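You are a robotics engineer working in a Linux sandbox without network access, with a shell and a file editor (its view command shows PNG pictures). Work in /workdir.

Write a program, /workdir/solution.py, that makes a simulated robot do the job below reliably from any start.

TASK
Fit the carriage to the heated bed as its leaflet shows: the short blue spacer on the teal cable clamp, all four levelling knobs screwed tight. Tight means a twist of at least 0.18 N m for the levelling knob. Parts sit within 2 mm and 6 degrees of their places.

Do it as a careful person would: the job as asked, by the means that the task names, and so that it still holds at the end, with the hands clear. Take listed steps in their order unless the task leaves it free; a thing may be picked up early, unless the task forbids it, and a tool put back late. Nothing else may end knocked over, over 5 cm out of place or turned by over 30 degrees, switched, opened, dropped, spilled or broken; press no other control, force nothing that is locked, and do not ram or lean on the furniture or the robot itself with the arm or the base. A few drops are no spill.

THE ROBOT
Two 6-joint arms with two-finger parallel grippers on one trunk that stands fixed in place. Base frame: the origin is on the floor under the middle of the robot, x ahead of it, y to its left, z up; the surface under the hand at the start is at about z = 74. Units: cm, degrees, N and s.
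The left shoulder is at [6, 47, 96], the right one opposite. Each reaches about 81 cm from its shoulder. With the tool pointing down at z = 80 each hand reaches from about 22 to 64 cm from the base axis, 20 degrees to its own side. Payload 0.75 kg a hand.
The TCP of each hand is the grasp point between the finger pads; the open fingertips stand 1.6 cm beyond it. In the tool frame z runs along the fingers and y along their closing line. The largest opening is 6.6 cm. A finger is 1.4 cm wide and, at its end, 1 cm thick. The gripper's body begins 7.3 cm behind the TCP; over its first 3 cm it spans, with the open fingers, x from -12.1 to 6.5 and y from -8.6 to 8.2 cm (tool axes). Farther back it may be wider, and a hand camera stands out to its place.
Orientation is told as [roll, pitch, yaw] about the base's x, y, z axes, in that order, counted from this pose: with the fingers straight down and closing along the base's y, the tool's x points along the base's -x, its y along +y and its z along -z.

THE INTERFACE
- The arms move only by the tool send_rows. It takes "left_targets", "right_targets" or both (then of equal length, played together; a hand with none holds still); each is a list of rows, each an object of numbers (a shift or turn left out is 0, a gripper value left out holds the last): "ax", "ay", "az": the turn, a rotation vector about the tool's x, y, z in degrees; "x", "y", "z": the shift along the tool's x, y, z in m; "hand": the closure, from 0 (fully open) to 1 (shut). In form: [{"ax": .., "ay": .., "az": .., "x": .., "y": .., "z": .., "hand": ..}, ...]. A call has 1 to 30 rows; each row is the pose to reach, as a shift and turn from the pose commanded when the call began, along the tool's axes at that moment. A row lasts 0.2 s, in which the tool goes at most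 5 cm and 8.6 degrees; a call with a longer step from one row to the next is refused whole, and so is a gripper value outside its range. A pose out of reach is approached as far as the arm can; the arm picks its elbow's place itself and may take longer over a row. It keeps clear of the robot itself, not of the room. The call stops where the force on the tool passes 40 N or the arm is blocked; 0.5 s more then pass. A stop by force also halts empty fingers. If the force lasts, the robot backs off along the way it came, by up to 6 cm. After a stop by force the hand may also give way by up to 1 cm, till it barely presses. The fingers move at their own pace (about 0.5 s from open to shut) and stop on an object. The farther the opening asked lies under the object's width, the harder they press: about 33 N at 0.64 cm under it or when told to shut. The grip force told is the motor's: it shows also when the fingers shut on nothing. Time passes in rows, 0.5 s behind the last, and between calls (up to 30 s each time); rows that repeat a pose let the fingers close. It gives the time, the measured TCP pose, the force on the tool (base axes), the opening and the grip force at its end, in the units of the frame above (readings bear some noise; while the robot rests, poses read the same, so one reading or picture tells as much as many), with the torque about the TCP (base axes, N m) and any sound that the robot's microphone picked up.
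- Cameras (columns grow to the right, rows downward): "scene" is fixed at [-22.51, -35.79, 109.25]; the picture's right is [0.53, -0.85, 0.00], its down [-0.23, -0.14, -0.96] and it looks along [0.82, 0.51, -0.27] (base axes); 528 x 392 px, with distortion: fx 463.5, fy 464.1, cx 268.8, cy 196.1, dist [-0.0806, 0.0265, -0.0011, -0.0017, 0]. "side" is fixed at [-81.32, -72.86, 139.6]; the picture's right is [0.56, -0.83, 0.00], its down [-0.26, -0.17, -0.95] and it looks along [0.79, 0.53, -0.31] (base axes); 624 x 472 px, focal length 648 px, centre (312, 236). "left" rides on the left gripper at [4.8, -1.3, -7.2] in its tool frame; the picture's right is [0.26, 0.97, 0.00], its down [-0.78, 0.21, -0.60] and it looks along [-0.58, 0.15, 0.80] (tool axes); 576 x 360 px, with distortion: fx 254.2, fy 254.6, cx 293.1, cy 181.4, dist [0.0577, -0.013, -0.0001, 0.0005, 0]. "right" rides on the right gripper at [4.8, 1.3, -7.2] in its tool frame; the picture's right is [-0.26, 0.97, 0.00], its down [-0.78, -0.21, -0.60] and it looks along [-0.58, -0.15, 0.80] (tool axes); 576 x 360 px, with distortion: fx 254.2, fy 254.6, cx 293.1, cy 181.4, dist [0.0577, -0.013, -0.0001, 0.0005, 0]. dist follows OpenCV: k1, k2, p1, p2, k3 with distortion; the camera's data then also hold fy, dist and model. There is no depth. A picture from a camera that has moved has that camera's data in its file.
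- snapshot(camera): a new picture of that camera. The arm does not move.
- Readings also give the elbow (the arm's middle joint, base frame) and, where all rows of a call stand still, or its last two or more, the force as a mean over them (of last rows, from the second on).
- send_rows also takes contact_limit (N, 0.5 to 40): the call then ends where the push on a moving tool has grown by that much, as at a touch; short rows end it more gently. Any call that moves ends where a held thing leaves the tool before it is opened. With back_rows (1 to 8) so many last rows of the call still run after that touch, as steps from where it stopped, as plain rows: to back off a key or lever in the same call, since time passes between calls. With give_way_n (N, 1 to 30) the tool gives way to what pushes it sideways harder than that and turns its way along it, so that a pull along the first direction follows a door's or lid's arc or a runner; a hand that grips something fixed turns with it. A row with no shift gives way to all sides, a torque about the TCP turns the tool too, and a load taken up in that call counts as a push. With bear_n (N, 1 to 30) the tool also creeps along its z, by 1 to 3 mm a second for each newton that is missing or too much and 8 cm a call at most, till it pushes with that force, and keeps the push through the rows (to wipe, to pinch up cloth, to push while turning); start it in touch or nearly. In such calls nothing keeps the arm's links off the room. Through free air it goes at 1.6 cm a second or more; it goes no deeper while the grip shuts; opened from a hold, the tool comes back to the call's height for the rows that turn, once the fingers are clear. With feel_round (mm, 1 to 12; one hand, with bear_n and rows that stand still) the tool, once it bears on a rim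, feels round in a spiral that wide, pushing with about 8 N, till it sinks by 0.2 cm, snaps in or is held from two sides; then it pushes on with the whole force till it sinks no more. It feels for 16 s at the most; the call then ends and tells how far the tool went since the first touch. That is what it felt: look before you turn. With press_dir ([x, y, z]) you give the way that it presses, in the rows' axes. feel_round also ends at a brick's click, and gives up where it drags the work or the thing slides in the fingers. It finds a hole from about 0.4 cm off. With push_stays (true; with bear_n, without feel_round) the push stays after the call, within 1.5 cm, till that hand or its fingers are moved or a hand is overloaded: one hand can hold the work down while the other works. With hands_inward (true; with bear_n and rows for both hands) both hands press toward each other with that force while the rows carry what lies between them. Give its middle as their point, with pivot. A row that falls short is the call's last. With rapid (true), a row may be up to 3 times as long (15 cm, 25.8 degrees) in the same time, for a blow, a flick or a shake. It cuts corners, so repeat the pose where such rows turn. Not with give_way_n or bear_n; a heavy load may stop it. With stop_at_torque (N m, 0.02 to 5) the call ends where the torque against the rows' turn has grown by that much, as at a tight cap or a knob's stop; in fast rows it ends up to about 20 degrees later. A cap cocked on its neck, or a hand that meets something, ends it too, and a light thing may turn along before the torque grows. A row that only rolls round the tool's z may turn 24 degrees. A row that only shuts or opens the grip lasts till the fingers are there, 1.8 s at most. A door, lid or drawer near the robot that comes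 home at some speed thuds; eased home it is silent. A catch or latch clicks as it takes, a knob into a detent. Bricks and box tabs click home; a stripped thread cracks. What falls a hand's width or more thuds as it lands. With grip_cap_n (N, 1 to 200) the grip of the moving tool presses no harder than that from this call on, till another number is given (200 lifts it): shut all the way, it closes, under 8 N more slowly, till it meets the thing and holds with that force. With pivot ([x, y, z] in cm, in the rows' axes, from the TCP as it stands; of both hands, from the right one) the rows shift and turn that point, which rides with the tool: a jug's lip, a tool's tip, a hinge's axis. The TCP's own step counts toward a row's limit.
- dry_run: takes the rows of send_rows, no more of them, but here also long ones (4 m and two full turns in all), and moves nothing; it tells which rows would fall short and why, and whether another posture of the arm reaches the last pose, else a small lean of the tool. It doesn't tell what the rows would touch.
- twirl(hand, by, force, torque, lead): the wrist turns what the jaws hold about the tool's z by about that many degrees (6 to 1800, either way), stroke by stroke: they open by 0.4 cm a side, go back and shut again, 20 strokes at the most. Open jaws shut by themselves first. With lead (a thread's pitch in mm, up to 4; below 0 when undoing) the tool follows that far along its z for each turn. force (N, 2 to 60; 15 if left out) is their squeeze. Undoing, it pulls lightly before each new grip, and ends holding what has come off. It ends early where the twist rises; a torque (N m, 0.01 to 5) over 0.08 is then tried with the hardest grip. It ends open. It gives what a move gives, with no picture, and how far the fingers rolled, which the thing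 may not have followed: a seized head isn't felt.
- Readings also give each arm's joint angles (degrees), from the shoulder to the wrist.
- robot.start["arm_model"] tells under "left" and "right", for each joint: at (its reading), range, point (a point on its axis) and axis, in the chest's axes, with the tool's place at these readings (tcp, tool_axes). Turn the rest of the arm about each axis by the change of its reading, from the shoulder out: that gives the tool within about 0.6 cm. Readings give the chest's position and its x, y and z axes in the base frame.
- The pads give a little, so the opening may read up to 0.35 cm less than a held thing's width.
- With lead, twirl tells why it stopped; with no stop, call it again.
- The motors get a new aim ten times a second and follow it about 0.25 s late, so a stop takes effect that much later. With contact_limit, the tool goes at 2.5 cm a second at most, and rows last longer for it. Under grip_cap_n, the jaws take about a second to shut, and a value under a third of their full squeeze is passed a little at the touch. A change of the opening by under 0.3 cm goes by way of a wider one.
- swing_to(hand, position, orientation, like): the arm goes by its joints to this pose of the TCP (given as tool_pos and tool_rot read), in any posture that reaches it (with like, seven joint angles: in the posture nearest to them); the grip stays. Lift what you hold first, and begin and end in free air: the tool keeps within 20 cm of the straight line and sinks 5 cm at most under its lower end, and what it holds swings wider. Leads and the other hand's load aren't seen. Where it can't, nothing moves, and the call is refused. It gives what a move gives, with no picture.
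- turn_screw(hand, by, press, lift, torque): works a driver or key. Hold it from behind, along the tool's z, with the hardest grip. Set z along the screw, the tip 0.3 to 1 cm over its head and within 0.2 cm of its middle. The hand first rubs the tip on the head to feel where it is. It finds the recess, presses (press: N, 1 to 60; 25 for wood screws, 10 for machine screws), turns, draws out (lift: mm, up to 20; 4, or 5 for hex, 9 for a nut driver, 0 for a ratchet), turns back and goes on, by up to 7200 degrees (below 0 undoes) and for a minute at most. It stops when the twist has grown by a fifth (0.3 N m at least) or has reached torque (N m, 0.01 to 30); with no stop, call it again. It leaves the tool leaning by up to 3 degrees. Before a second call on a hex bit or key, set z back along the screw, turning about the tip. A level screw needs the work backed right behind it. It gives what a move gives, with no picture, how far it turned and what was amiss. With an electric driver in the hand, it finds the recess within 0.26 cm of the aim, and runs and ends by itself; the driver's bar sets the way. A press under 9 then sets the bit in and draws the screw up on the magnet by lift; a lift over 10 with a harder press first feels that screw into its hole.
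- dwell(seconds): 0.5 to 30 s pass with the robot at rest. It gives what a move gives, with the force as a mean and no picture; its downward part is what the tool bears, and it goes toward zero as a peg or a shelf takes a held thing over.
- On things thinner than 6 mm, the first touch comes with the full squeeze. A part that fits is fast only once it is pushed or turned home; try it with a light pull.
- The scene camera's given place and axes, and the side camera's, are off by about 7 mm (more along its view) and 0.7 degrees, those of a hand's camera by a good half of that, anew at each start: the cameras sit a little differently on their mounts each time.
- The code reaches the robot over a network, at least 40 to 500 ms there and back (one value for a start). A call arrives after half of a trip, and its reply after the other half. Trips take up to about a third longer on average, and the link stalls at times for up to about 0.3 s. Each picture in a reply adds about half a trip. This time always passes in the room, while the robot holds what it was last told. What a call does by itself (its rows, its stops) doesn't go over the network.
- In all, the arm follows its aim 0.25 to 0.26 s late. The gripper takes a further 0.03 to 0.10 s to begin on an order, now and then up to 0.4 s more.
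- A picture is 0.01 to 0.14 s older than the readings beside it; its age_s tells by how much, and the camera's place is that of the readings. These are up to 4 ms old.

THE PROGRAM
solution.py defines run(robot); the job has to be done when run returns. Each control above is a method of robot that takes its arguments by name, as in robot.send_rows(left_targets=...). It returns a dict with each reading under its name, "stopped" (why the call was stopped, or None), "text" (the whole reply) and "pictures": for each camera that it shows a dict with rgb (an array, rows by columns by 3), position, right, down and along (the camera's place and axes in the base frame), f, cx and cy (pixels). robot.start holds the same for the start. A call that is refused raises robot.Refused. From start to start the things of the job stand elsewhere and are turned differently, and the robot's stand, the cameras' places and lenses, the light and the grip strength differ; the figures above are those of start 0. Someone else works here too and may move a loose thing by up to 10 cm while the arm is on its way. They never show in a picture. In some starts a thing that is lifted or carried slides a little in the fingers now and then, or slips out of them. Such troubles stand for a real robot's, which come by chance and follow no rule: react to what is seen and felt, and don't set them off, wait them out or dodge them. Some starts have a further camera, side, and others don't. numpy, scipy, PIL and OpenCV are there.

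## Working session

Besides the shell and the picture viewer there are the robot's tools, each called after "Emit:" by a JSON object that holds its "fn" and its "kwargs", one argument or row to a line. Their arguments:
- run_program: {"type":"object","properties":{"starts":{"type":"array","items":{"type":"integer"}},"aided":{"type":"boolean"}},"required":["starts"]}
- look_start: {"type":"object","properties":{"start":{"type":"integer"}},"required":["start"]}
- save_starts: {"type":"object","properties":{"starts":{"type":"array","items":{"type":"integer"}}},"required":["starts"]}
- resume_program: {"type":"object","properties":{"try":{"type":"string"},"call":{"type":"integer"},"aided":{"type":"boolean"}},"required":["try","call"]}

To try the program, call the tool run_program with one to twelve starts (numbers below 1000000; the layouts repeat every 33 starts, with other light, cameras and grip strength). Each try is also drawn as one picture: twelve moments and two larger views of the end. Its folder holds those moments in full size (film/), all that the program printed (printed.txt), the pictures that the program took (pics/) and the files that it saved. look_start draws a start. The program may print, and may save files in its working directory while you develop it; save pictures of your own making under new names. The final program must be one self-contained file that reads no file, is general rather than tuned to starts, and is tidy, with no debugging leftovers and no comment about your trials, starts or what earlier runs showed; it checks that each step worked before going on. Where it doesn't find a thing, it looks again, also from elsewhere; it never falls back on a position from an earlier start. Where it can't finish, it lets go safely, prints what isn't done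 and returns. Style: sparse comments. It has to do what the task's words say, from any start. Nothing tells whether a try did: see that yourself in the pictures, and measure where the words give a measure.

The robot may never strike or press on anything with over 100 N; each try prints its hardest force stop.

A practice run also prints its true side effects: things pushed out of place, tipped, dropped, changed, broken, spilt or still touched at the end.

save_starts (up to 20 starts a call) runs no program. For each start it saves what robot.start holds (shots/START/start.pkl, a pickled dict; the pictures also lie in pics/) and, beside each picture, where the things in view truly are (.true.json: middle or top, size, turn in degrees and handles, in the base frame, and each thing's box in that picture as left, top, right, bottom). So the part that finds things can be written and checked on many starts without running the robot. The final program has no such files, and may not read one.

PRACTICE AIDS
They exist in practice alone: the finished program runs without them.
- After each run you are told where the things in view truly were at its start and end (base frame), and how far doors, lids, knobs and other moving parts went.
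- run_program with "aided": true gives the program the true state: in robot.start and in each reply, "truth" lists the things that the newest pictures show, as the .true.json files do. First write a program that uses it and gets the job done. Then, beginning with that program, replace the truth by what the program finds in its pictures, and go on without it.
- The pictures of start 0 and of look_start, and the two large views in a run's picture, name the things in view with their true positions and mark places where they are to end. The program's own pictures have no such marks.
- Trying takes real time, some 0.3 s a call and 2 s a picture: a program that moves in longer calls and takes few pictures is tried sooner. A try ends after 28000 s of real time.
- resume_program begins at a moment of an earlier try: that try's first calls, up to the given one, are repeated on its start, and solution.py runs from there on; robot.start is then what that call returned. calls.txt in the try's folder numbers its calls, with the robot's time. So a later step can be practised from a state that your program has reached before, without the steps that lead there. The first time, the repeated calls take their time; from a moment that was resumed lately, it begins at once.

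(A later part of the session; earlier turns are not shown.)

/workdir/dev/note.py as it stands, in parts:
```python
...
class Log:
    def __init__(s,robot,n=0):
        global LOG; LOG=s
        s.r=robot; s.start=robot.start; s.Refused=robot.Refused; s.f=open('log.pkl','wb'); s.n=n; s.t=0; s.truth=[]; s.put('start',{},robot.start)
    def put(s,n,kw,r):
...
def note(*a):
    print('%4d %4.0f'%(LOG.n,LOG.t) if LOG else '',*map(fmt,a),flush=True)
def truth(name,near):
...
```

```bash
cd /workdir; sed -i "s/    print('%4d %4.0f'%(LOG.n,LOG.t) if LOG else '',\*map(fmt,a),flush=True)/    print('%4d %4.0f'%(LOG.n,LOG.t) if LOG else '',*map(fmt,a),flush=True,file=LOG.notes if LOG else sys.stdout)/; s/s.f=open('log.pkl','wb');/s.f=open('log.pkl','wb'); s.notes=open('notes.txt','w');/" dev/note.py
cat > dev/n.sh <<'E'
#!/bin/bash
# compact view of notes
f=/workdir/runs/$1/notes.txt; [ -f $f ] || f=/workdir/runs/$1/printed.txt
sed 's/\. / /g; s/\.\]/]/g; s/  */ /g; s/\[ /[/g; s/ \]/]/g; s/TRUE/T/g; s/, /,/g; s/\b0\.\([0-9]\)/.\1/g; s/tall spacer/tall/g; s/levelling knob/knob/g' $f
E
chmod +x dev/n.sh; dev/n.sh 017_start7 | grep -v loose | head -120 | cut -c1-200
```

```text
 5 11 cal left True 427 .96
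 7 16 cal left True 359 .97
 9 20 cal left True 312 .90
 15 36 cal right True 351 .94
 17 41 cal right True 412 .98
 19 45 cal right True 375 .94
 19 45 calibrated <[41.85 .25 75.39] z[0 -0 1] y0> [-.63 .03 -.57 2.22 -.24 .51] [.93 .43 -.67 -3.98 .45 3.6] T [41.9,.5,76.5] y-90 t0
 25 57 carriage? <[39.36 -21.46 77.3] z[-0 -.01 1] y169> 217 .99 T [39.2,-21.1,76.9] y-101 t0
 36 75 CHECKPOINT tall
 41 88 inspect tall <[48.5 28.74 75.84] z[-.02 -.01 1] y-0> [.99 .56 .56 .44 .48 .54 .44] T [48.2,29.0,75.7] y-141 t0
 41 88 plan tall 1.69 left <[.39 -0 1] z[0 0 -1] y60>
 44 96 hover tall [.06 .01 .1] 65 .93 lean -.00 left
 45 100 at [0 -.06 -.03] F[1.2,.7,2.5] T[.11,.18,-.02] gap3.10 
 48 103 picked <[.39 0 1.03] z[-0 -0 -1] y60> <[.34 .01 .93] z[.03 0 -1] y180> 21 .84 F[-1.0,.7,-5.5] T[-.04,-.18,.01] gap1.46 
 48 103 destination 1.70 <[-6 7.2 3.75] z[0 0 1] y80> 3
 53 115 offset [.21 .17 .38] .27 held [.35 0 .91] -2.25 22 .88 bed 144 .97 F [2.1 -1.5 3.1] T [35.8,8.0,79.3] y59 t2 T [41.9,.5,76.5] y-90 t0
 55 119 offset [.09 .02 .16] .09 held [.35 -0 .9] -2.47 23 .92 bed 137 .99 F [.3 -.2 3.7] T [35.6,7.9,79.1] y59 t3 T [41.9,.5,76.5] y-90 t0
 57 121 offset [.06 -.09 .05] .11 held [.36 -0 .89] -2.47 23 .92 bed 135 .99 F [-2.5 3.3 15.7] T [35.6,7.7,78.9] y59 t3 T [41.9,.5,76.5] y-90 t0
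 57 121 not on
 59 124 offset [.1 -.02 .31] .10 held [.35 -0 .91] -2.26 21 .84 bed 139 .99 F [2.4 -3 3.8] T [35.7,7.8,79.2] y59 t3 T [41.9,.5,76.5] y-90 t0
 61 128 offset [.11 -.04 .4] .11 held [.35 -.01 .91] -2.30 21 .84 bed 143 .99 F [2 -2 3.1] T [35.7,7.8,79.3] y59 t3 T [41.9,.5,76.5] y-90 t0
 63 131 offset [.12 -.06 .31] .13 held [.36 -0 .89] -2.53 22 .88 bed 141 .99 F [1.2 -1.5 4.3] T [35.7,7.8,79.2] y59 t3 T [41.9,.5,76.5] y-90 t0
 65 135 offset [.06 -.07 .31] .09 held [.36 -0 .88] -2.61 22 .88 bed 138 .99 F [1.9 -1.6 2.7] T [35.6,7.8,79.2] y59 t3 T [41.9,.5,76.5] y-90 t0
 67 137 offset [-.01 -.08 -.75] .08 held [.36 -0 .89] -2.52 22 .88 bed 114 .99 F [1.5 -2.2 2.8] T [35.6,7.7,78.1] y59 t3 T [41.9,.5,76.5] y-90 t0
 71 141 confirm tall [-.07 -.05 .13] 59 .84 T [35.5,7.7,76.2] y60 t0 T [41.9,.5,76.5] y-90 t0
 71 141 CHECKPOINT tall
 76 153 inspect tall <[58.3 8.36 75.87] z[-.03 -.01 1] y0> [.99 .58 .58 .34 .37 .55 .62] T [58.1,8.5,75.7] y-60 t0
 76 153 plan tall 5.43 left <[.39 -0 1.22] z[-.44 0 -.9] y147>
 79 161 hover tall [-.08 -.11 -.06] 62 .89 lean 26.00 left
 80 165 at [.15 -.03 .06] F[-.5,2.0,4.0] T[.11,.17,.0] gap3.17 
 83 168 picked <[.23 0 1.16] z[-.43 -0 -.9] y148> <[.2 .01 1.13] z[-.41 0 -.91] y180> 21 .88 F[4.9,-4.5,-4.6] T[.05,.01,-.01] gap1.49 
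 83 168 destination 3.38 <[-6 -7.2 3.75] z[0 0 1] y-100> 2
 87 176 offset [.21 .09 .21] .23 held [.22 .03 1.1] 23.70 25 1.00 bed 120 .92 F [2.9 -2 3.5] T [35.8,-6.6,79.2] y-129 t2 T [41.9,.5,76.5] y-90 t0
 89 179 offset [.15 .11 .09] .19 held [.21 .04 1.11] 23.88 25 1.00 bed 123 .93 F [2.5 -2.9 2.7] T [35.7,-6.6,79.1] y-129 t2 T [41.9,.5,76.5] y-90 t0
 91 183 offset [.05 .1 .21] .12 held [.22 .04 1.11] 23.97 25 1.00 bed 121 .93 F [-1.6 3.8 2.2] T [35.6,-6.6,79.3] y-130 t2 T [41.9,.5,76.5] y-90 t0
 93 186 offset [.18 .07 .41] .19 held [.21 .04 1.11] 23.91 25 1.00 bed 119 .92 F [2.3 -2.8 3.2] T [35.8,-6.6,79.4] y-130 t2 T [41.9,.5,76.5] y-90 t0
 95 190 offset [.1 .09 .32] .14 held [.21 .03 1.11] 23.91 25 1.00 bed 122 .95 F [2.3 -2.9 2.7] T [35.7,-6.6,79.4] y-130 t2 T [41.9,.5,76.5] y-90 t0
 97 193 offset [.09 .14 .27] .17 held [.21 .04 1.11] 23.90 25 1.00 bed 122 .93 F [2.2 -.8 2.5] T [35.7,-6.5,79.3] y-129 t2 T [41.9,.5,76.5] y-90 t0
 99 196 offset [.06 .04 .33] .08 held [.21 .04 1.11] 23.91 25 1.00 bed 121 .95 F [.7 -.5 3.7] T [35.6,-6.6,79.4] y-130 t2 T [41.9,.5,76.5] y-90 t0
 101 199 offset [.02 -.11 -.13] .11 held [.21 .03 1.11] 23.82 25 1.00 bed 120 .96 F [-2.1 4 8.6] T [35.6,-6.8,78.9] y-130 t2 T [41.9,.5,76.5] y-90 t0
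 101 199 not on
 103 202 offset [.12 .06 .39] .14 held [.22 .03 1.12] 23.93 25 1.00 bed 124 .96 F [2.1 -1.8 3.3] T [35.7,-6.6,79.4] y-102 t2 T [41.9,.5,76.5] y-90 t0
 105 206 offset [-.03 .22 .01] .22 held [.21 .03 1.14] 24.12 25 1.00 bed 127 .96 F [-6.5 9.9 3.6] T [35.6,-6.4,79.1] y-102 t2 T [41.9,.5,76.5] y-90 t0
 107 209 offset [.08 .1 .26] .13 held [.22 .03 1.12] 23.94 25 1.00 bed 124 .95 F [1.1 -.6 2.5] T [35.7,-6.5,79.3] y-102 t2 T [41.9,.5,76.5] y-90 t0
 109 213 offset [.13 .05 .41] .14 held [.22 .03 1.12] 23.82 25 1.00 bed 121 .95 F [2 -3 3.4] T [35.7,-6.6,79.5] y-102 t2 T [41.9,.5,76.5] y-90 t0
 111 216 offset [.14 .1 .29] .17 held [.22 .03 1.11] 23.86 25 1.00 bed 125 .96 F [.4 -.4 2.9] T [35.7,-6.5,79.3] y-102 t2 T [41.9,.5,76.5] y-90 t0
 113 219 offset [-0 .15 .17] .15 held [.23 .03 1.1] 23.66 25 1.00 bed 126 .96 F [-1.9 3.2 2.7] T [35.6,-6.5,79.2] y-102 t2 T [41.9,.5,76.5] y-90 t0
 115 223 offset [.11 .04 .28] .12 held [.22 .03 1.12] 23.76 24 1.00 bed 124 .96 F [2.4 -2.4 2.4] T [35.7,-6.6,79.3] y-102 t2 T [41.9,.5,76.5] y-90 t0
 117 225 offset [.15 -.05 -0] .16 held [.21 .03 1.13] 23.99 23 1.00 bed 123 .95 F [-.6 3.1 12] T [35.8,-6.7,79.0] y-102 t2 T [41.9,.5,76.5] y-90 t0
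 117 225 not on
 119 228 offset [.03 -.02 .44] .04 held [.22 .03 1.12] 23.95 24 1.00 bed 121 .96 F [2.1 -2.1 2] T [35.7,-6.7,79.5] y-103 t2 T [41.9,.5,76.5] y-90 t0
 121 231 offset [-.01 -.15 -.17] .15 held [.22 .03 1.12] 23.99 23 1.00 bed 121 .98 F [-.7 2.5 9.7] T [35.6,-6.8,78.9] y-102 t1 T [41.9,.5,76.5] y-90 t0
 121 231 not on
 123 234 offset [.05 -.13 .26] .14 held [.22 .03 1.11] 23.88 23 1.00 bed 101 .81 F [-3 3.9 1.9] T [35.7,-6.6,79.2] y-102 t2 T [42.0,.8,76.5] y-91 t0
 125 238 offset [-.04 .04 .27] .06 held [.22 .03 1.12] 23.98 23 1.00 bed 119 .93 F [-.9 1.8 2.2] T [35.6,-6.4,79.3] y-103 t2 T [42.0,.8,76.5] y-91 t0
 127 240 offset [-.04 -.05 -1.03] .06 held [.21 .02 1.12] 23.99 22 .96 bed 120 .98 F [-2.5 3.8 3.2] T [35.5,-6.4,78.0] y-103 t2 T [42.0,.8,76.5] y-91 t0
 131 244 confirm tall [-.09 -.01 .05] 53 .76 T [35.4,-6.3,76.2] y-103 t0 T [42.0,.8,76.5] y-91 t0
 131 244 CHECKPOINT tall
 137 259 inspect tall <[39.88 34.02 75.64] z[-0 -.01 1] y0> [1 .49 .55 .5 .46 .5 .49] T [39.5,34.3,75.7] y-125 t0
 137 259 plan tall 9.24 left <[.39 0 1.26] z[-.53 0 -.85] y162>
 143 282 hover tall [-.11 -.1 .01] 62 .89 lean 32.00 left
 144 286 at [-.04 .04 -.11] F[.6,.8,4.1] T[.06,.23,-.01] gap3.19 
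 147 291 picked <[.43 0 1.38] z[-.53 0 -.85] y163> <[.29 .01 1.2] z[-.53 0 -.85] y180> 17 1.00 F[-.1,-4.1,-2.6] T[.06,-.15,.09] gap1.45 
 147 291 destination 6.75 <[6 -7.2 3.75] z[0 0 1] y-60> 1
 155 314 offset [.06 .12 .01] .13 held [.3 .01 1.21] 31.87 17 1.00 bed 75 .96 F [1.7 -2.2 3.5] T [47.5,-6.3,79.0] y-170 t1 T [42.0,.8,76.5] y-91 t0
 157 318 offset [.07 .13 .11] .14 held [.3 .01 1.21] 31.70 17 1.00 bed 75 .96 F [2.6 -2.2 3.3] T [47.6,-6.3,79.1] y-169 t1 T [42.0,.8,76.5] y-91 t0
 159 321 offset [-.05 .08 -.05] .09 held [.3 .01 1.21] 31.95 17 1.00 bed 77 .96 F [-5.5 6.1 3] T [47.4,-6.3,78.9] y-169 t1 T [42.0,.8,76.5] y-91 t0
 161 324 offset [.03 .04 .28] .05 held [.3 .01 1.21] 32.04 17 1.00 bed 72 .95 F [1.8 -.4 3.7] T [47.5,-6.4,79.3] y-169 t1 T [42.0,.8,76.5] y-91 t0
 163 327 offset [.06 -.08 -.09] .10 held [.3 .01 1.21] 32.28 17 1.00 bed 75 .96 F [-5.4 6.7 9.2] T [47.6,-6.5,78.9] y-169 t1 T [42.0,.8,76.5] y-91 t0
 163 327 not on
 165 330 offset [.02 .09 .13] .09 held [.3 .01 1.21] 32.28 17 1.00 bed 76 .96 F [-1.5 1.8 3] T [47.5,-6.3,79.1] y-169 t1 T [42.0,.8,76.5] y-91 t0
 167 334 offset [.04 .09 .3] .10 held [.3 .01 1.21] 32.15 17 1.00 bed 73 .96 F [.3 1 2.8] T [47.6,-6.3,79.3] y-169 t1 T [42.0,.8,76.5] y-91 t0
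 169 337 offset [.08 -.03 .48] .08 held [.3 .01 1.2] 32.38 17 1.00 bed 69 .96 F [1.6 -3.5 3] T [47.6,-6.4,79.5] y-169 t1 T [42.0,.8,76.5] y-91 t0
 171 340 offset [.08 -.1 -.12] .13 held [.3 .01 1.21] 32.37 17 1.00 bed 74 .95 F [-14 18 12.8] T [47.6,-6.5,78.9] y-169 t1 T [42.0,.8,76.5] y-91 t0
 171 340 not on
 173 343 offset [-.02 -.04 .12] .05 held [.3 .01 1.21] 32.50 17 1.00 bed 74 .96 F [-4 4 2.7] T [47.5,-6.4,79.1] y-169 t1 T [42.0,.9,76.5] y-90 t0
 175 345 offset [.03 -.14 -.06] .14 held [.3 .01 1.2] 32.60 17 1.00 bed 74 .95 F [-2.2 4.1 10.4] T [47.6,-6.5,78.9] y-169 t1 T [42.0,.9,76.5] y-90 t0
 175 345 not on
 177 349 offset [.02 -.13 .29] .14 held [.3 .01 1.21] 32.49 17 1.00 bed 67 .92 F [1.7 -1 3.5] T [47.7,-6.4,79.3] y-169 t1 T [42.1,1.0,76.5] y-90 t0
 179 352 offset [.1 -.01 .42] .10 held [.3 .01 1.21] 32.65 17 1.00 bed 70 .96 F [2.5 -2.9 2.4] T [47.8,-6.2,79.4] y-168 t1 T [42.1,1.0,76.5] y-90 t0
 181 355 offset [-.02 -.04 .4] .05 held [.3 .01 1.2] 32.66 17 1.00 bed 69 .95 F [1.6 -3.6 3.1] T [47.7,-6.2,79.4] y-168 t1 T [42.1,1.0,76.5] y-90 t0
 183 358 offset [-.01 -.07 -.93] .07 held [.3 .01 1.21] 32.64 17 1.00 bed 78 .94 F [1.8 -2.8 2.2] T [47.7,-6.2,78.1] y-168 t1 T [42.1,1.0,76.5] y-90 t0
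 187 362 sight first 49 1.00
 187 362 TROUBLE the bed isn't to be seen
 191 368 CHECKPOINT short spacer
 196 380 inspect short spacer <[54.45 9.61 75.34] z[-.03 0 1] y0> [.92 .71 .57 .5 .68 .67 .52] T [54.2,10.0,75.4] y114 t0
 196 380 plan short spacer 2.46 left <[.39 0 1.46] z[-.31 -0 -.95] y164>
 199 388 hover short spacer [.01 -.05 -.02] 49 .79 lean 18.00 left
 200 392 at [-.01 -.07 -.06] F[-.3,.1,3.0] T[.15,.14,.06] gap3.17 
 203 396 picked <[.4 0 1.52] z[-.31 -0 -.95] y164> <[.31 .03 1.36] z[-.28 0 -.96] y180> 22 .85 F[-.1,.4,-6.3] T[-.09,-.16,-.06] gap1.47 
 203 396 destination 1.54 <[6 7.2 3.45] z[0 0 1] y20> 0
 207 402 offset [.01 -.11 .41] .11 held [.27 .02 1.45] 15.67 25 .93 bed 104 .95 F [1.9 -1.7 3.6] T [47.6,8.1,79.2] y153 t2 T [42.1,1.0,76.5] y-90 t0
 209 406 offset [.1 0 .34] .10 held [.27 .02 1.45] 15.77 25 .93 bed 101 .96 F [2.6 -1.5 4.3] T [47.7,8.2,79.1] y153 t2 T [42.1,1.0,76.5] y-90 t0
 211 409 offset [.08 0 .29] .08 held [.27 .02 1.45] 15.79 25 .93 bed 103 .97 F [1.9 -2.1 2.5] T [47.7,8.2,79.1] y153 t2 T [42.1,1.0,76.5] y-90 t0
 213 411 offset [.08 -0 -.8] .08 held [.26 .03 1.46] 16.01 23 .85 bed 100 .95 F [2.5 -1.2 3.2] T [47.6,8.2,78.0] y153 t2 T [42.1,1.0,76.5] y-90 t0
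 217 415 confirm short spacer [-.01 -0 .05] 41 .66 T [47.7,8.2,76.5] y152 t0 T [42.1,1.0,76.5] y-90 t0
 217 415 CHECKPOINT carriage
 224 431 inspect carriage <[39.34 -21.43 77.17] z[0 -0 1] y169> [.95] T [39.2,-21.1,76.9] y-101 t0
 224 431 plan carriage 3.13 right <[.39 0 1.16] z[.34 0 -.94] y90>
 227 440 hover carriage [.2 -.09 -.06] 145 .91 lean -20.00 right
 228 444 at [-.03 .1 .17] F[-1.8,-2.1,3.5] T[-.02,.01,-.06] gap6.21 
 231 447 picked <[.42 0 .99] z[.34 .01 -.94] y90> <[.46 .04 1.07] z[.34 0 -.94] y90> 102 .93 F[-1.3,-.3,-6.6] T[.12,-.19,.01] gap4.35 
 231 447 destination 2.15 <[0 0 3.1] z[0 0 1] y0> 0
 236 458 offset [-.08 .06 .04] .12 [-.06 -0 .13 .08] held [.41 .04 1.39] -20.56 110 1.00 bed 94 .90 F [0 -.3 2.2] T [41.6,1.1,79.2] y90 t1 T [42.1,1.0,76.5] y-90 t0
 238 462 offset [-.11 .27 .38] .29 [.39 .37 .37 .39] held [.41 .04 1.39] -20.56 110 1.00 bed 83 .89 F [1.7 1.6 1.8] T [41.6,1.3,79.5] y90 t0 T [42.1,1.0,76.5] y-90 t0
 240 465 offset [-.17 .14 .15] .23 [.05 .15 .24 .15] held [.41 .04 1.39] -20.55 110 1.00 bed 83 .86 F [-2.7 -3.8 1.3] T [41.5,1.1,79.3] y90 t1 T [42.1,1.0,76.5] y-90 t0
 242 469 offset [-.1 .26 .38] .28 [.38 .36 .38 .4] held [.41 .04 1.39] -20.54 110 1.00 bed 84 .90 F [1.8 1.7 2] T [41.6,1.3,79.5] y90 t0 T [42.1,1.0,76.5] y-90 t0
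 244 472 offset [.07 .23 .35] .25 [.36 .32 .34 .38] held [.41 .04 1.39] -20.53 110 1.00 bed 80 .87 F [2.5 2.6 2] T [41.7,1.3,79.5] y90 t0 T [42.1,1.0,76.5] y-90 t0
 246 476 offset [.02 .26 .28] .27 [.3 .26 .26 .31] held [.41 .04 1.39] -20.53 110 1.00 bed 83 .90 F [2.4 .9 1.9] T [41.7,1.3,79.4] y90 t0 T [42.1,1.0,76.5] y-90 t0
 248 479 offset [-.19 .29 .42] .36 [.44 .4 .41 .45] held [.41 .04 1.39] -20.52 110 1.00 bed 81 .88 F [1.5 2.3 2.7] T [41.5,1.3,79.6] y90 t0 T [42.1,1.0,76.5] y-90 t0
 250 482 offset [-.16 .21 .38] .27 [.34 .33 .42 .42] held [.41 .04 1.39] -20.50 110 1.00 bed 78 .87 F [-1.6 -.9 1.2] T [41.5,1.2,79.5] y90 t1 T [42.1,1.0,76.5] y-90 t0
 250 482 TROUBLE the carriage couldn't be brought over its place
 255 489 offset [.07 .3 1.13] .34 [1.12 1.16 1.14 1.1] held [.41 .04 1.39] -21.08 110 1.00 bed 80 .90 F [-6.8 -10 9.4] T [41.7,1.3,79.2] y90 t0 T [42.1,1.0,76.5] y-90 t0
 257 492 offset [.09 .36 1.12] .38 [1.11 1.15 1.14 1.1] held [.4 .04 1.39] -21.55 110 1.00 bed 83 .90 F [2.2 -2.3 14.7] T [41.7,1.4,79.2] y90 t0 T [42.1,1.0,76.5] y-90 t0
 259 496 offset [-.03 .06 .08] .08 [.06 .1 .1 .06] held [.1 .05 1.86] -21.62 114 1.00 bed 101 .91 F [-2.9 -5.8 8.3] T [41.6,1.1,78.2] y90 t0 T [42.1,1.0,76.5] y-90 t0
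 270 514 CHECKPOINT carriage
 275 524 inspect carriage <[41.95 .66 78.49] z[0 -0 1] y-0> [.96] T [41.6,1.1,78.2] y90 t0
 275 524 plan carriage 3.85 right <[.39 0 1.17] z[.34 -0 -.94] y90>
 279 534 hover carriage [-.03 .23 -.03] 160 .99 lean -20.00 right
 280 538 at [-.06 -.09 .06] F[-.6,.2,3.5] T[-.14,.14,.12] gap6.18 
```

```bash
cd /workdir; ls; wc -l src/*; cat src/a_geom.py src/b_view.py
```

```text
dev
pics
runs
shots
solution.py
src
start0
tmp
  106 src/a_geom.py
  190 src/b_view.py
  129 src/c_models.py
  237 src/c_parts.py
  262 src/d_arm.py
  119 src/e_rig.py
   85 src/f_room.py
  237 src/g_job.py
  358 src/h_job.py
 1723 total
"""Fit the carriage to the heated bed: spacers, carriage, levelling knobs.

Lengths are in cm. Poses are 4x4 matrices; a twist is a shift followed by a
rotation vector in radians. The heated bed is the yardstick: each picture of it
refines both its place and the joint errors of the arm that took the picture.
"""
import copy

import cv2
import numpy as np
from scipy.spatial.transform import Rotation

DEG = np.pi / 180
UP = np.array([0.0, 0.0, 1.0])
TOOL_DOWN = np.diag([-1.0, 1.0, -1.0])


# ---------------------------------------------------------------- geometry

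def norm(v):
    return np.linalg.norm(v, axis=-1)


def unit(v):
    v = np.asarray(v, float)
    return v / np.maximum(norm(v), 1e-9)[..., None]


def wrap(angle, period=360.0):
    return (angle + period / 2) % period - period / 2


def heading(v):
    return np.arctan2(v[1], v[0]) / DEG


def level(angle):
    return np.array([np.cos(angle * DEG), np.sin(angle * DEG), 0.0])


def turn(axis, degrees):
    return Rotation.from_rotvec(unit(axis) * degrees * DEG).as_matrix()


def swing(a, b):
    """The smallest rotation that takes direction a to direction b."""
    return turn(np.cross(a, b), between(a, b))


def between(a, b):
    return np.arctan2(norm(np.cross(a, b)), np.dot(a, b)) / DEG


def pose(position=(0, 0, 0), rotation=None):
    T = np.eye(4)
    T[:3, 3] = position
    if rotation is not None:
        u, _, v = np.linalg.svd(rotation)
        T[:3, :3] = u @ v
    return T


def upright(position, yaw):
    """A tool pose with the fingers down; the hand's camera faces along `yaw`."""
    return pose(position, turn(UP, yaw) @ TOOL_DOWN)


def inverse(T):
    return np.linalg.inv(T)


def carry(T, points):
    return np.asarray(points, float) @ T[:3, :3].T + T[:3, 3]


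def shifted(T, shift):
    return pose(shift) @ T


def from_twist(x):
    return pose(x[:3], Rotation.from_rotvec(x[3:]).as_matrix())


def to_twist(T):
    return np.r_[T[:3, 3], Rotation.from_matrix(T[:3, :3]).as_rotvec()]


def difference(goal, now):
    """Shift and turn from one pose to another, in base axes."""
    spin = Rotation.from_matrix(goal[:3, :3] @ now[:3, :3].T).as_rotvec()
    return np.r_[goal[:3, 3] - now[:3, 3], spin]


def spread(shift, degrees):
    """Covariance of a twist from its standard deviations."""
    return np.diag(np.r_[np.ones(3) * shift, np.ones(3) * degrees * DEG] ** 2)


def ramp(x, low, high):
    return np.clip((x - low) / (high - low), 0, 1)


def grid(*axes):
    return np.stack(np.meshgrid(*axes, indexing="ij"), -1).reshape(-1, len(axes))


# ---------------------------------------------------------------- pictures

def sample(image, uv):
    flat = np.clip(uv.reshape(-1, 2), -1e4, 1e4).astype(np.float32)
    grid = np.r_[flat, np.zeros((512 - len(flat) % 512, 2), np.float32)].reshape(-1, 512, 2)
    out = cv2.remap(image, grid, None, cv2.INTER_LINEAR, borderMode=cv2.BORDER_REPLICATE)
    depth = image.shape[2:]
    return out.reshape((-1,) + depth)[:len(flat)].reshape(uv.shape[:-1] + depth)


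def shares(rgb):
    return np.moveaxis(rgb / (rgb.sum(-1, keepdims=True) + 30), -1, 0)


class View:
    """One picture. Points are given in the camera's own frame."""

    def __init__(self, picture, gains=1.0):
        self.rgb = (picture["rgb"] * np.float32(gains)).astype(np.float32)
        self.focal = np.array([picture["f"], picture.get("fy", picture["f"])])
        self.centre = np.array([picture["cx"], picture["cy"]])
        self.dist = np.array(picture.get("dist", np.zeros(5)), float)
        axes = np.c_[picture["right"], picture["down"], picture["along"]]
        self.told = pose(picture["position"], axes)
        self.camera = self.told
        self.uncover()

    @property
    def smooth(self):
        return cv2.GaussianBlur(self.rgb, (0, 0), 0.9)

    def uncover(self):
        self.free = np.zeros(self.rgb.shape[:2], np.float32)
        self.free[3:-3, 3:-3] = 1

    def project(self, points):
        xy = np.clip(points[..., :2] / np.maximum(points[..., 2:], 0.1), -1.6, 1.6)
        x, y = xy[..., 0], xy[..., 1]
        k1, k2, p1, p2, k3 = self.dist
        r = x * x + y * y
        g = 1 + r * (k1 + r * (k2 + r * k3))
        u = x * g + 2 * p1 * x * y + p2 * (r + 2 * x * x)
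        v = y * g + 2 * p2 * x * y + p1 * (r + 2 * y * y)
        return np.stack([u, v], -1) * self.focal + self.centre

    def rays(self, uv):
        flat = ((np.reshape(uv, (-1, 2)) - self.centre) / self.focal)[:, None]
        xy = cv2.undistortPoints(flat, np.eye(3), self.dist)[:, 0]
        return np.c_[xy, np.ones(len(xy))]

    def on_level(self, uv, height):
        """Base-frame points where the pixels' rays meet a level plane."""
        rays = self.rays(uv) @ self.camera[:3, :3].T
        eye = self.camera[:3, 3]
        return eye + rays * ((height - eye[2]) / np.minimum(rays[:, 2], -1e-3))[:, None]

    def pixels(self, points):
        return self.project(carry(inverse(self.camera), points))

    def sees(self, uv):
        return sample(self.free, uv) > 0.99

    def hide(self, T, hulls):
        self.free = self.free.copy()
        for points in hulls:
            hull = cv2.convexHull(self.project(carry(T, points)).round().astype(np.int32))
            cv2.fillConvexPoly(self.free, hull, 0)
            cv2.polylines(self.free, [hull], True, 0, 6)


PATTERN_CELLS = grid(*[np.arange(-15, 15.1, 0.5)] * 2, [0])


def matches(view, layers, patterns, around, yaws):
    """The three level poses at which the patterns best match the picture's layers."""
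    xs, ys = (c + np.arange(-36, 36, 0.5) for c in around[:2])
    uv = view.pixels(grid(xs, ys, [around[2]]))
    ground = (sample(np.float32(layers), uv) * view.sees(uv)[:, None]).reshape(len(xs), len(ys), -1)
    found = []
    for yaw in yaws:
        spin = cv2.getRotationMatrix2D((30, 30), yaw, 1)
        kernels = [cv2.warpAffine(np.float32(p).reshape(61, 61), spin, (61, 61)) for p in patterns]
        score = sum(cv2.filter2D(ground[..., k], -1, kernel, borderType=0) for k, kernel in enumerate(kernels))
        i, j = np.unravel_index(score.argmax(), score.shape)
        found.append((score[i, j], pose((xs[i], ys[j], around[2]), turn(UP, yaw))))
    return [T for _, T in sorted(found, key=lambda f: -f[0])[:3]]


class Edges:
    """Sample points on a thing's edges: place, direction and the way out."""

    def __init__(self, points, along, out, test):
        self.points = np.asarray(points, float)
        self.along = np.broadcast_to(np.asarray(along, float), self.points.shape)
        self.out = np.broadcast_to(np.asarray(out, float), self.points.shape)
        self.test = test

    def only(self, keep):
        return Edges(self.points[keep], self.along[keep], self.out[keep], self.test)

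    def drawn(self, view, T):
        uv = view.project(carry(T, self.points))
        tangent = unit(view.project(carry(T, self.points + 0.01 * self.along)) - uv)
        normal = tangent[:, ::-1] * [1, -1]
        out = view.project(carry(T, self.points + 0.01 * self.out)) - uv
        return uv, normal * np.where((out * normal).sum(1) < 0, -1, 1)[:, None]

    def measure(self, view, T, reach):
        """Points in view, the pixels found for them, their normals and which were found."""
        uv, normal = self.drawn(view, T)
        seen = view.sees(uv)
        uv, normal = uv[seen], normal[seen]
        steps = np.arange(-reach - 3, reach + 3.01, 0.5)
        line = uv[:, None] + steps[:, None] * normal[:, None]
        across = (normal[:, ::-1] * [1, -1])[:, None]
        colour = sum(sample(view.rgb, line + s * across) for s in (-1, 0, 1)) / 3
        slope = norm(colour[:, 7:-5] - colour[:, 5:-7])
        score = slope * self.test(colour[:, 1:-11], colour[:, 11:-1])
        score[:, 1:-1] *= (slope[:, 1:-1] >= slope[:, 2:]) & (slope[:, 1:-1] >= slope[:, :-2])
        score *= np.exp(-0.7 * (steps[6:-6] / reach) ** 2)
        i, k = np.arange(len(uv)), score[:, 1:-1].argmax(1) + 1
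        a, b, c = slope[i, k - 1], slope[i, k], slope[i, k + 1]
        offset = steps[k + 6] + 0.25 * np.clip((a - c) / np.minimum(a - 2 * b + c, -1e-6), -1, 1)
        found = uv + offset[:, None] * normal
        return self.points[seen], found, normal, (score[i, k] > 2.5) & view.sees(found)


def segment(a, b, out, test, step):
    a, b = np.array(a, float), np.array(b, float)
    count = max(2, int(norm(b - a) / step))
    share = (np.arange(count)[:, None] + 1) / (count + 1)
    return Edges(a + share * (b - a), unit(b - a), out, test)


def circle(centre, radius, test, count, inward=False):
    a = (np.arange(count) + 0.5) * 2 * np.pi / count
    out = np.c_[np.cos(a), np.sin(a), 0 * a]
    return Edges(centre + radius * out, np.cross(UP, out), -out if inward else out, test)


def rectangle(x0, x1, y0, y1, z, test, step):
    corners = np.array([[x0, y0, z], [x1, y0, z], [x1, y1, z], [x0, y1, z]], float)
    return joined([segment(a, b, np.cross(unit(b - a), UP), test, step)
                   for a, b in zip(corners, np.roll(corners, -1, 0))])


def joined(edges):
    fields = [np.concatenate([getattr(e, f) for e in edges]) for f in ("points", "along", "out")]
    return Edges(*fields, edges[0].test)


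def facing(edges, eye):
    return ((eye - edges.points) * edges.out).sum(1) > 0


def outline(edges, eye, depth):
    """Top edges of a slab, moved to its foot where the side shows."""
    drop = np.outer(facing(edges, eye) * depth, UP)
    return Edges(edges.points - drop, edges.along, edges.out, edges.test)


class Fit:
    """Pose of a thing in a view, fitted to the edges of its model.

    `frame` is the working frame's pose for the camera; `model(eye, reach)` lists the
    edges to be seen from `eye`; `doubt` is the covariance of the guess, as a twist in
    the thing's frame; `reaches` are the search ranges of the rounds, in pixels.
    """

    def __init__(self, view, frame, model, guess, doubt, reaches):
        prior = np.linalg.inv(doubt)
        self.twist = np.zeros(6)
        for reach in reaches:
            T = frame @ guess @ from_twist(self.twist)
            marks = [edges.measure(view, T, reach) for edges in model(inverse(T)[:3, 3], reach)]
            points, found, normal, good = (np.concatenate(field) for field in zip(*marks))
            self.marks = points, found, normal, good  #D
            nudged = [frame @ guess @ from_twist(self.twist + d) for d in 1e-4 * np.eye(6)]
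            now, *moved = [(view.project(carry(U, points)) * normal).sum(1) for U in [T] + nudged]
            slope, error = (np.array(moved) - now).T / 1e-4, (found * normal).sum(1) - now
            for _ in range(4):
                soft = 0.25 * reach
                weight = good / (1 + (error / soft) ** 2) / max(1.0, soft) ** 2
                total = prior + slope.T @ (slope * weight[:, None])
                step = np.linalg.solve(total, slope.T @ (weight * error) - prior @ self.twist)
                self.twist, error = self.twist + step, error - slope @ step
        self.pose = guess @ from_twist(self.twist)
        self.doubt = np.linalg.inv(total)
        self.hits = int((good & (np.abs(error) < 1.0)).sum())
        self.share = self.hits / max(15, len(error))
```

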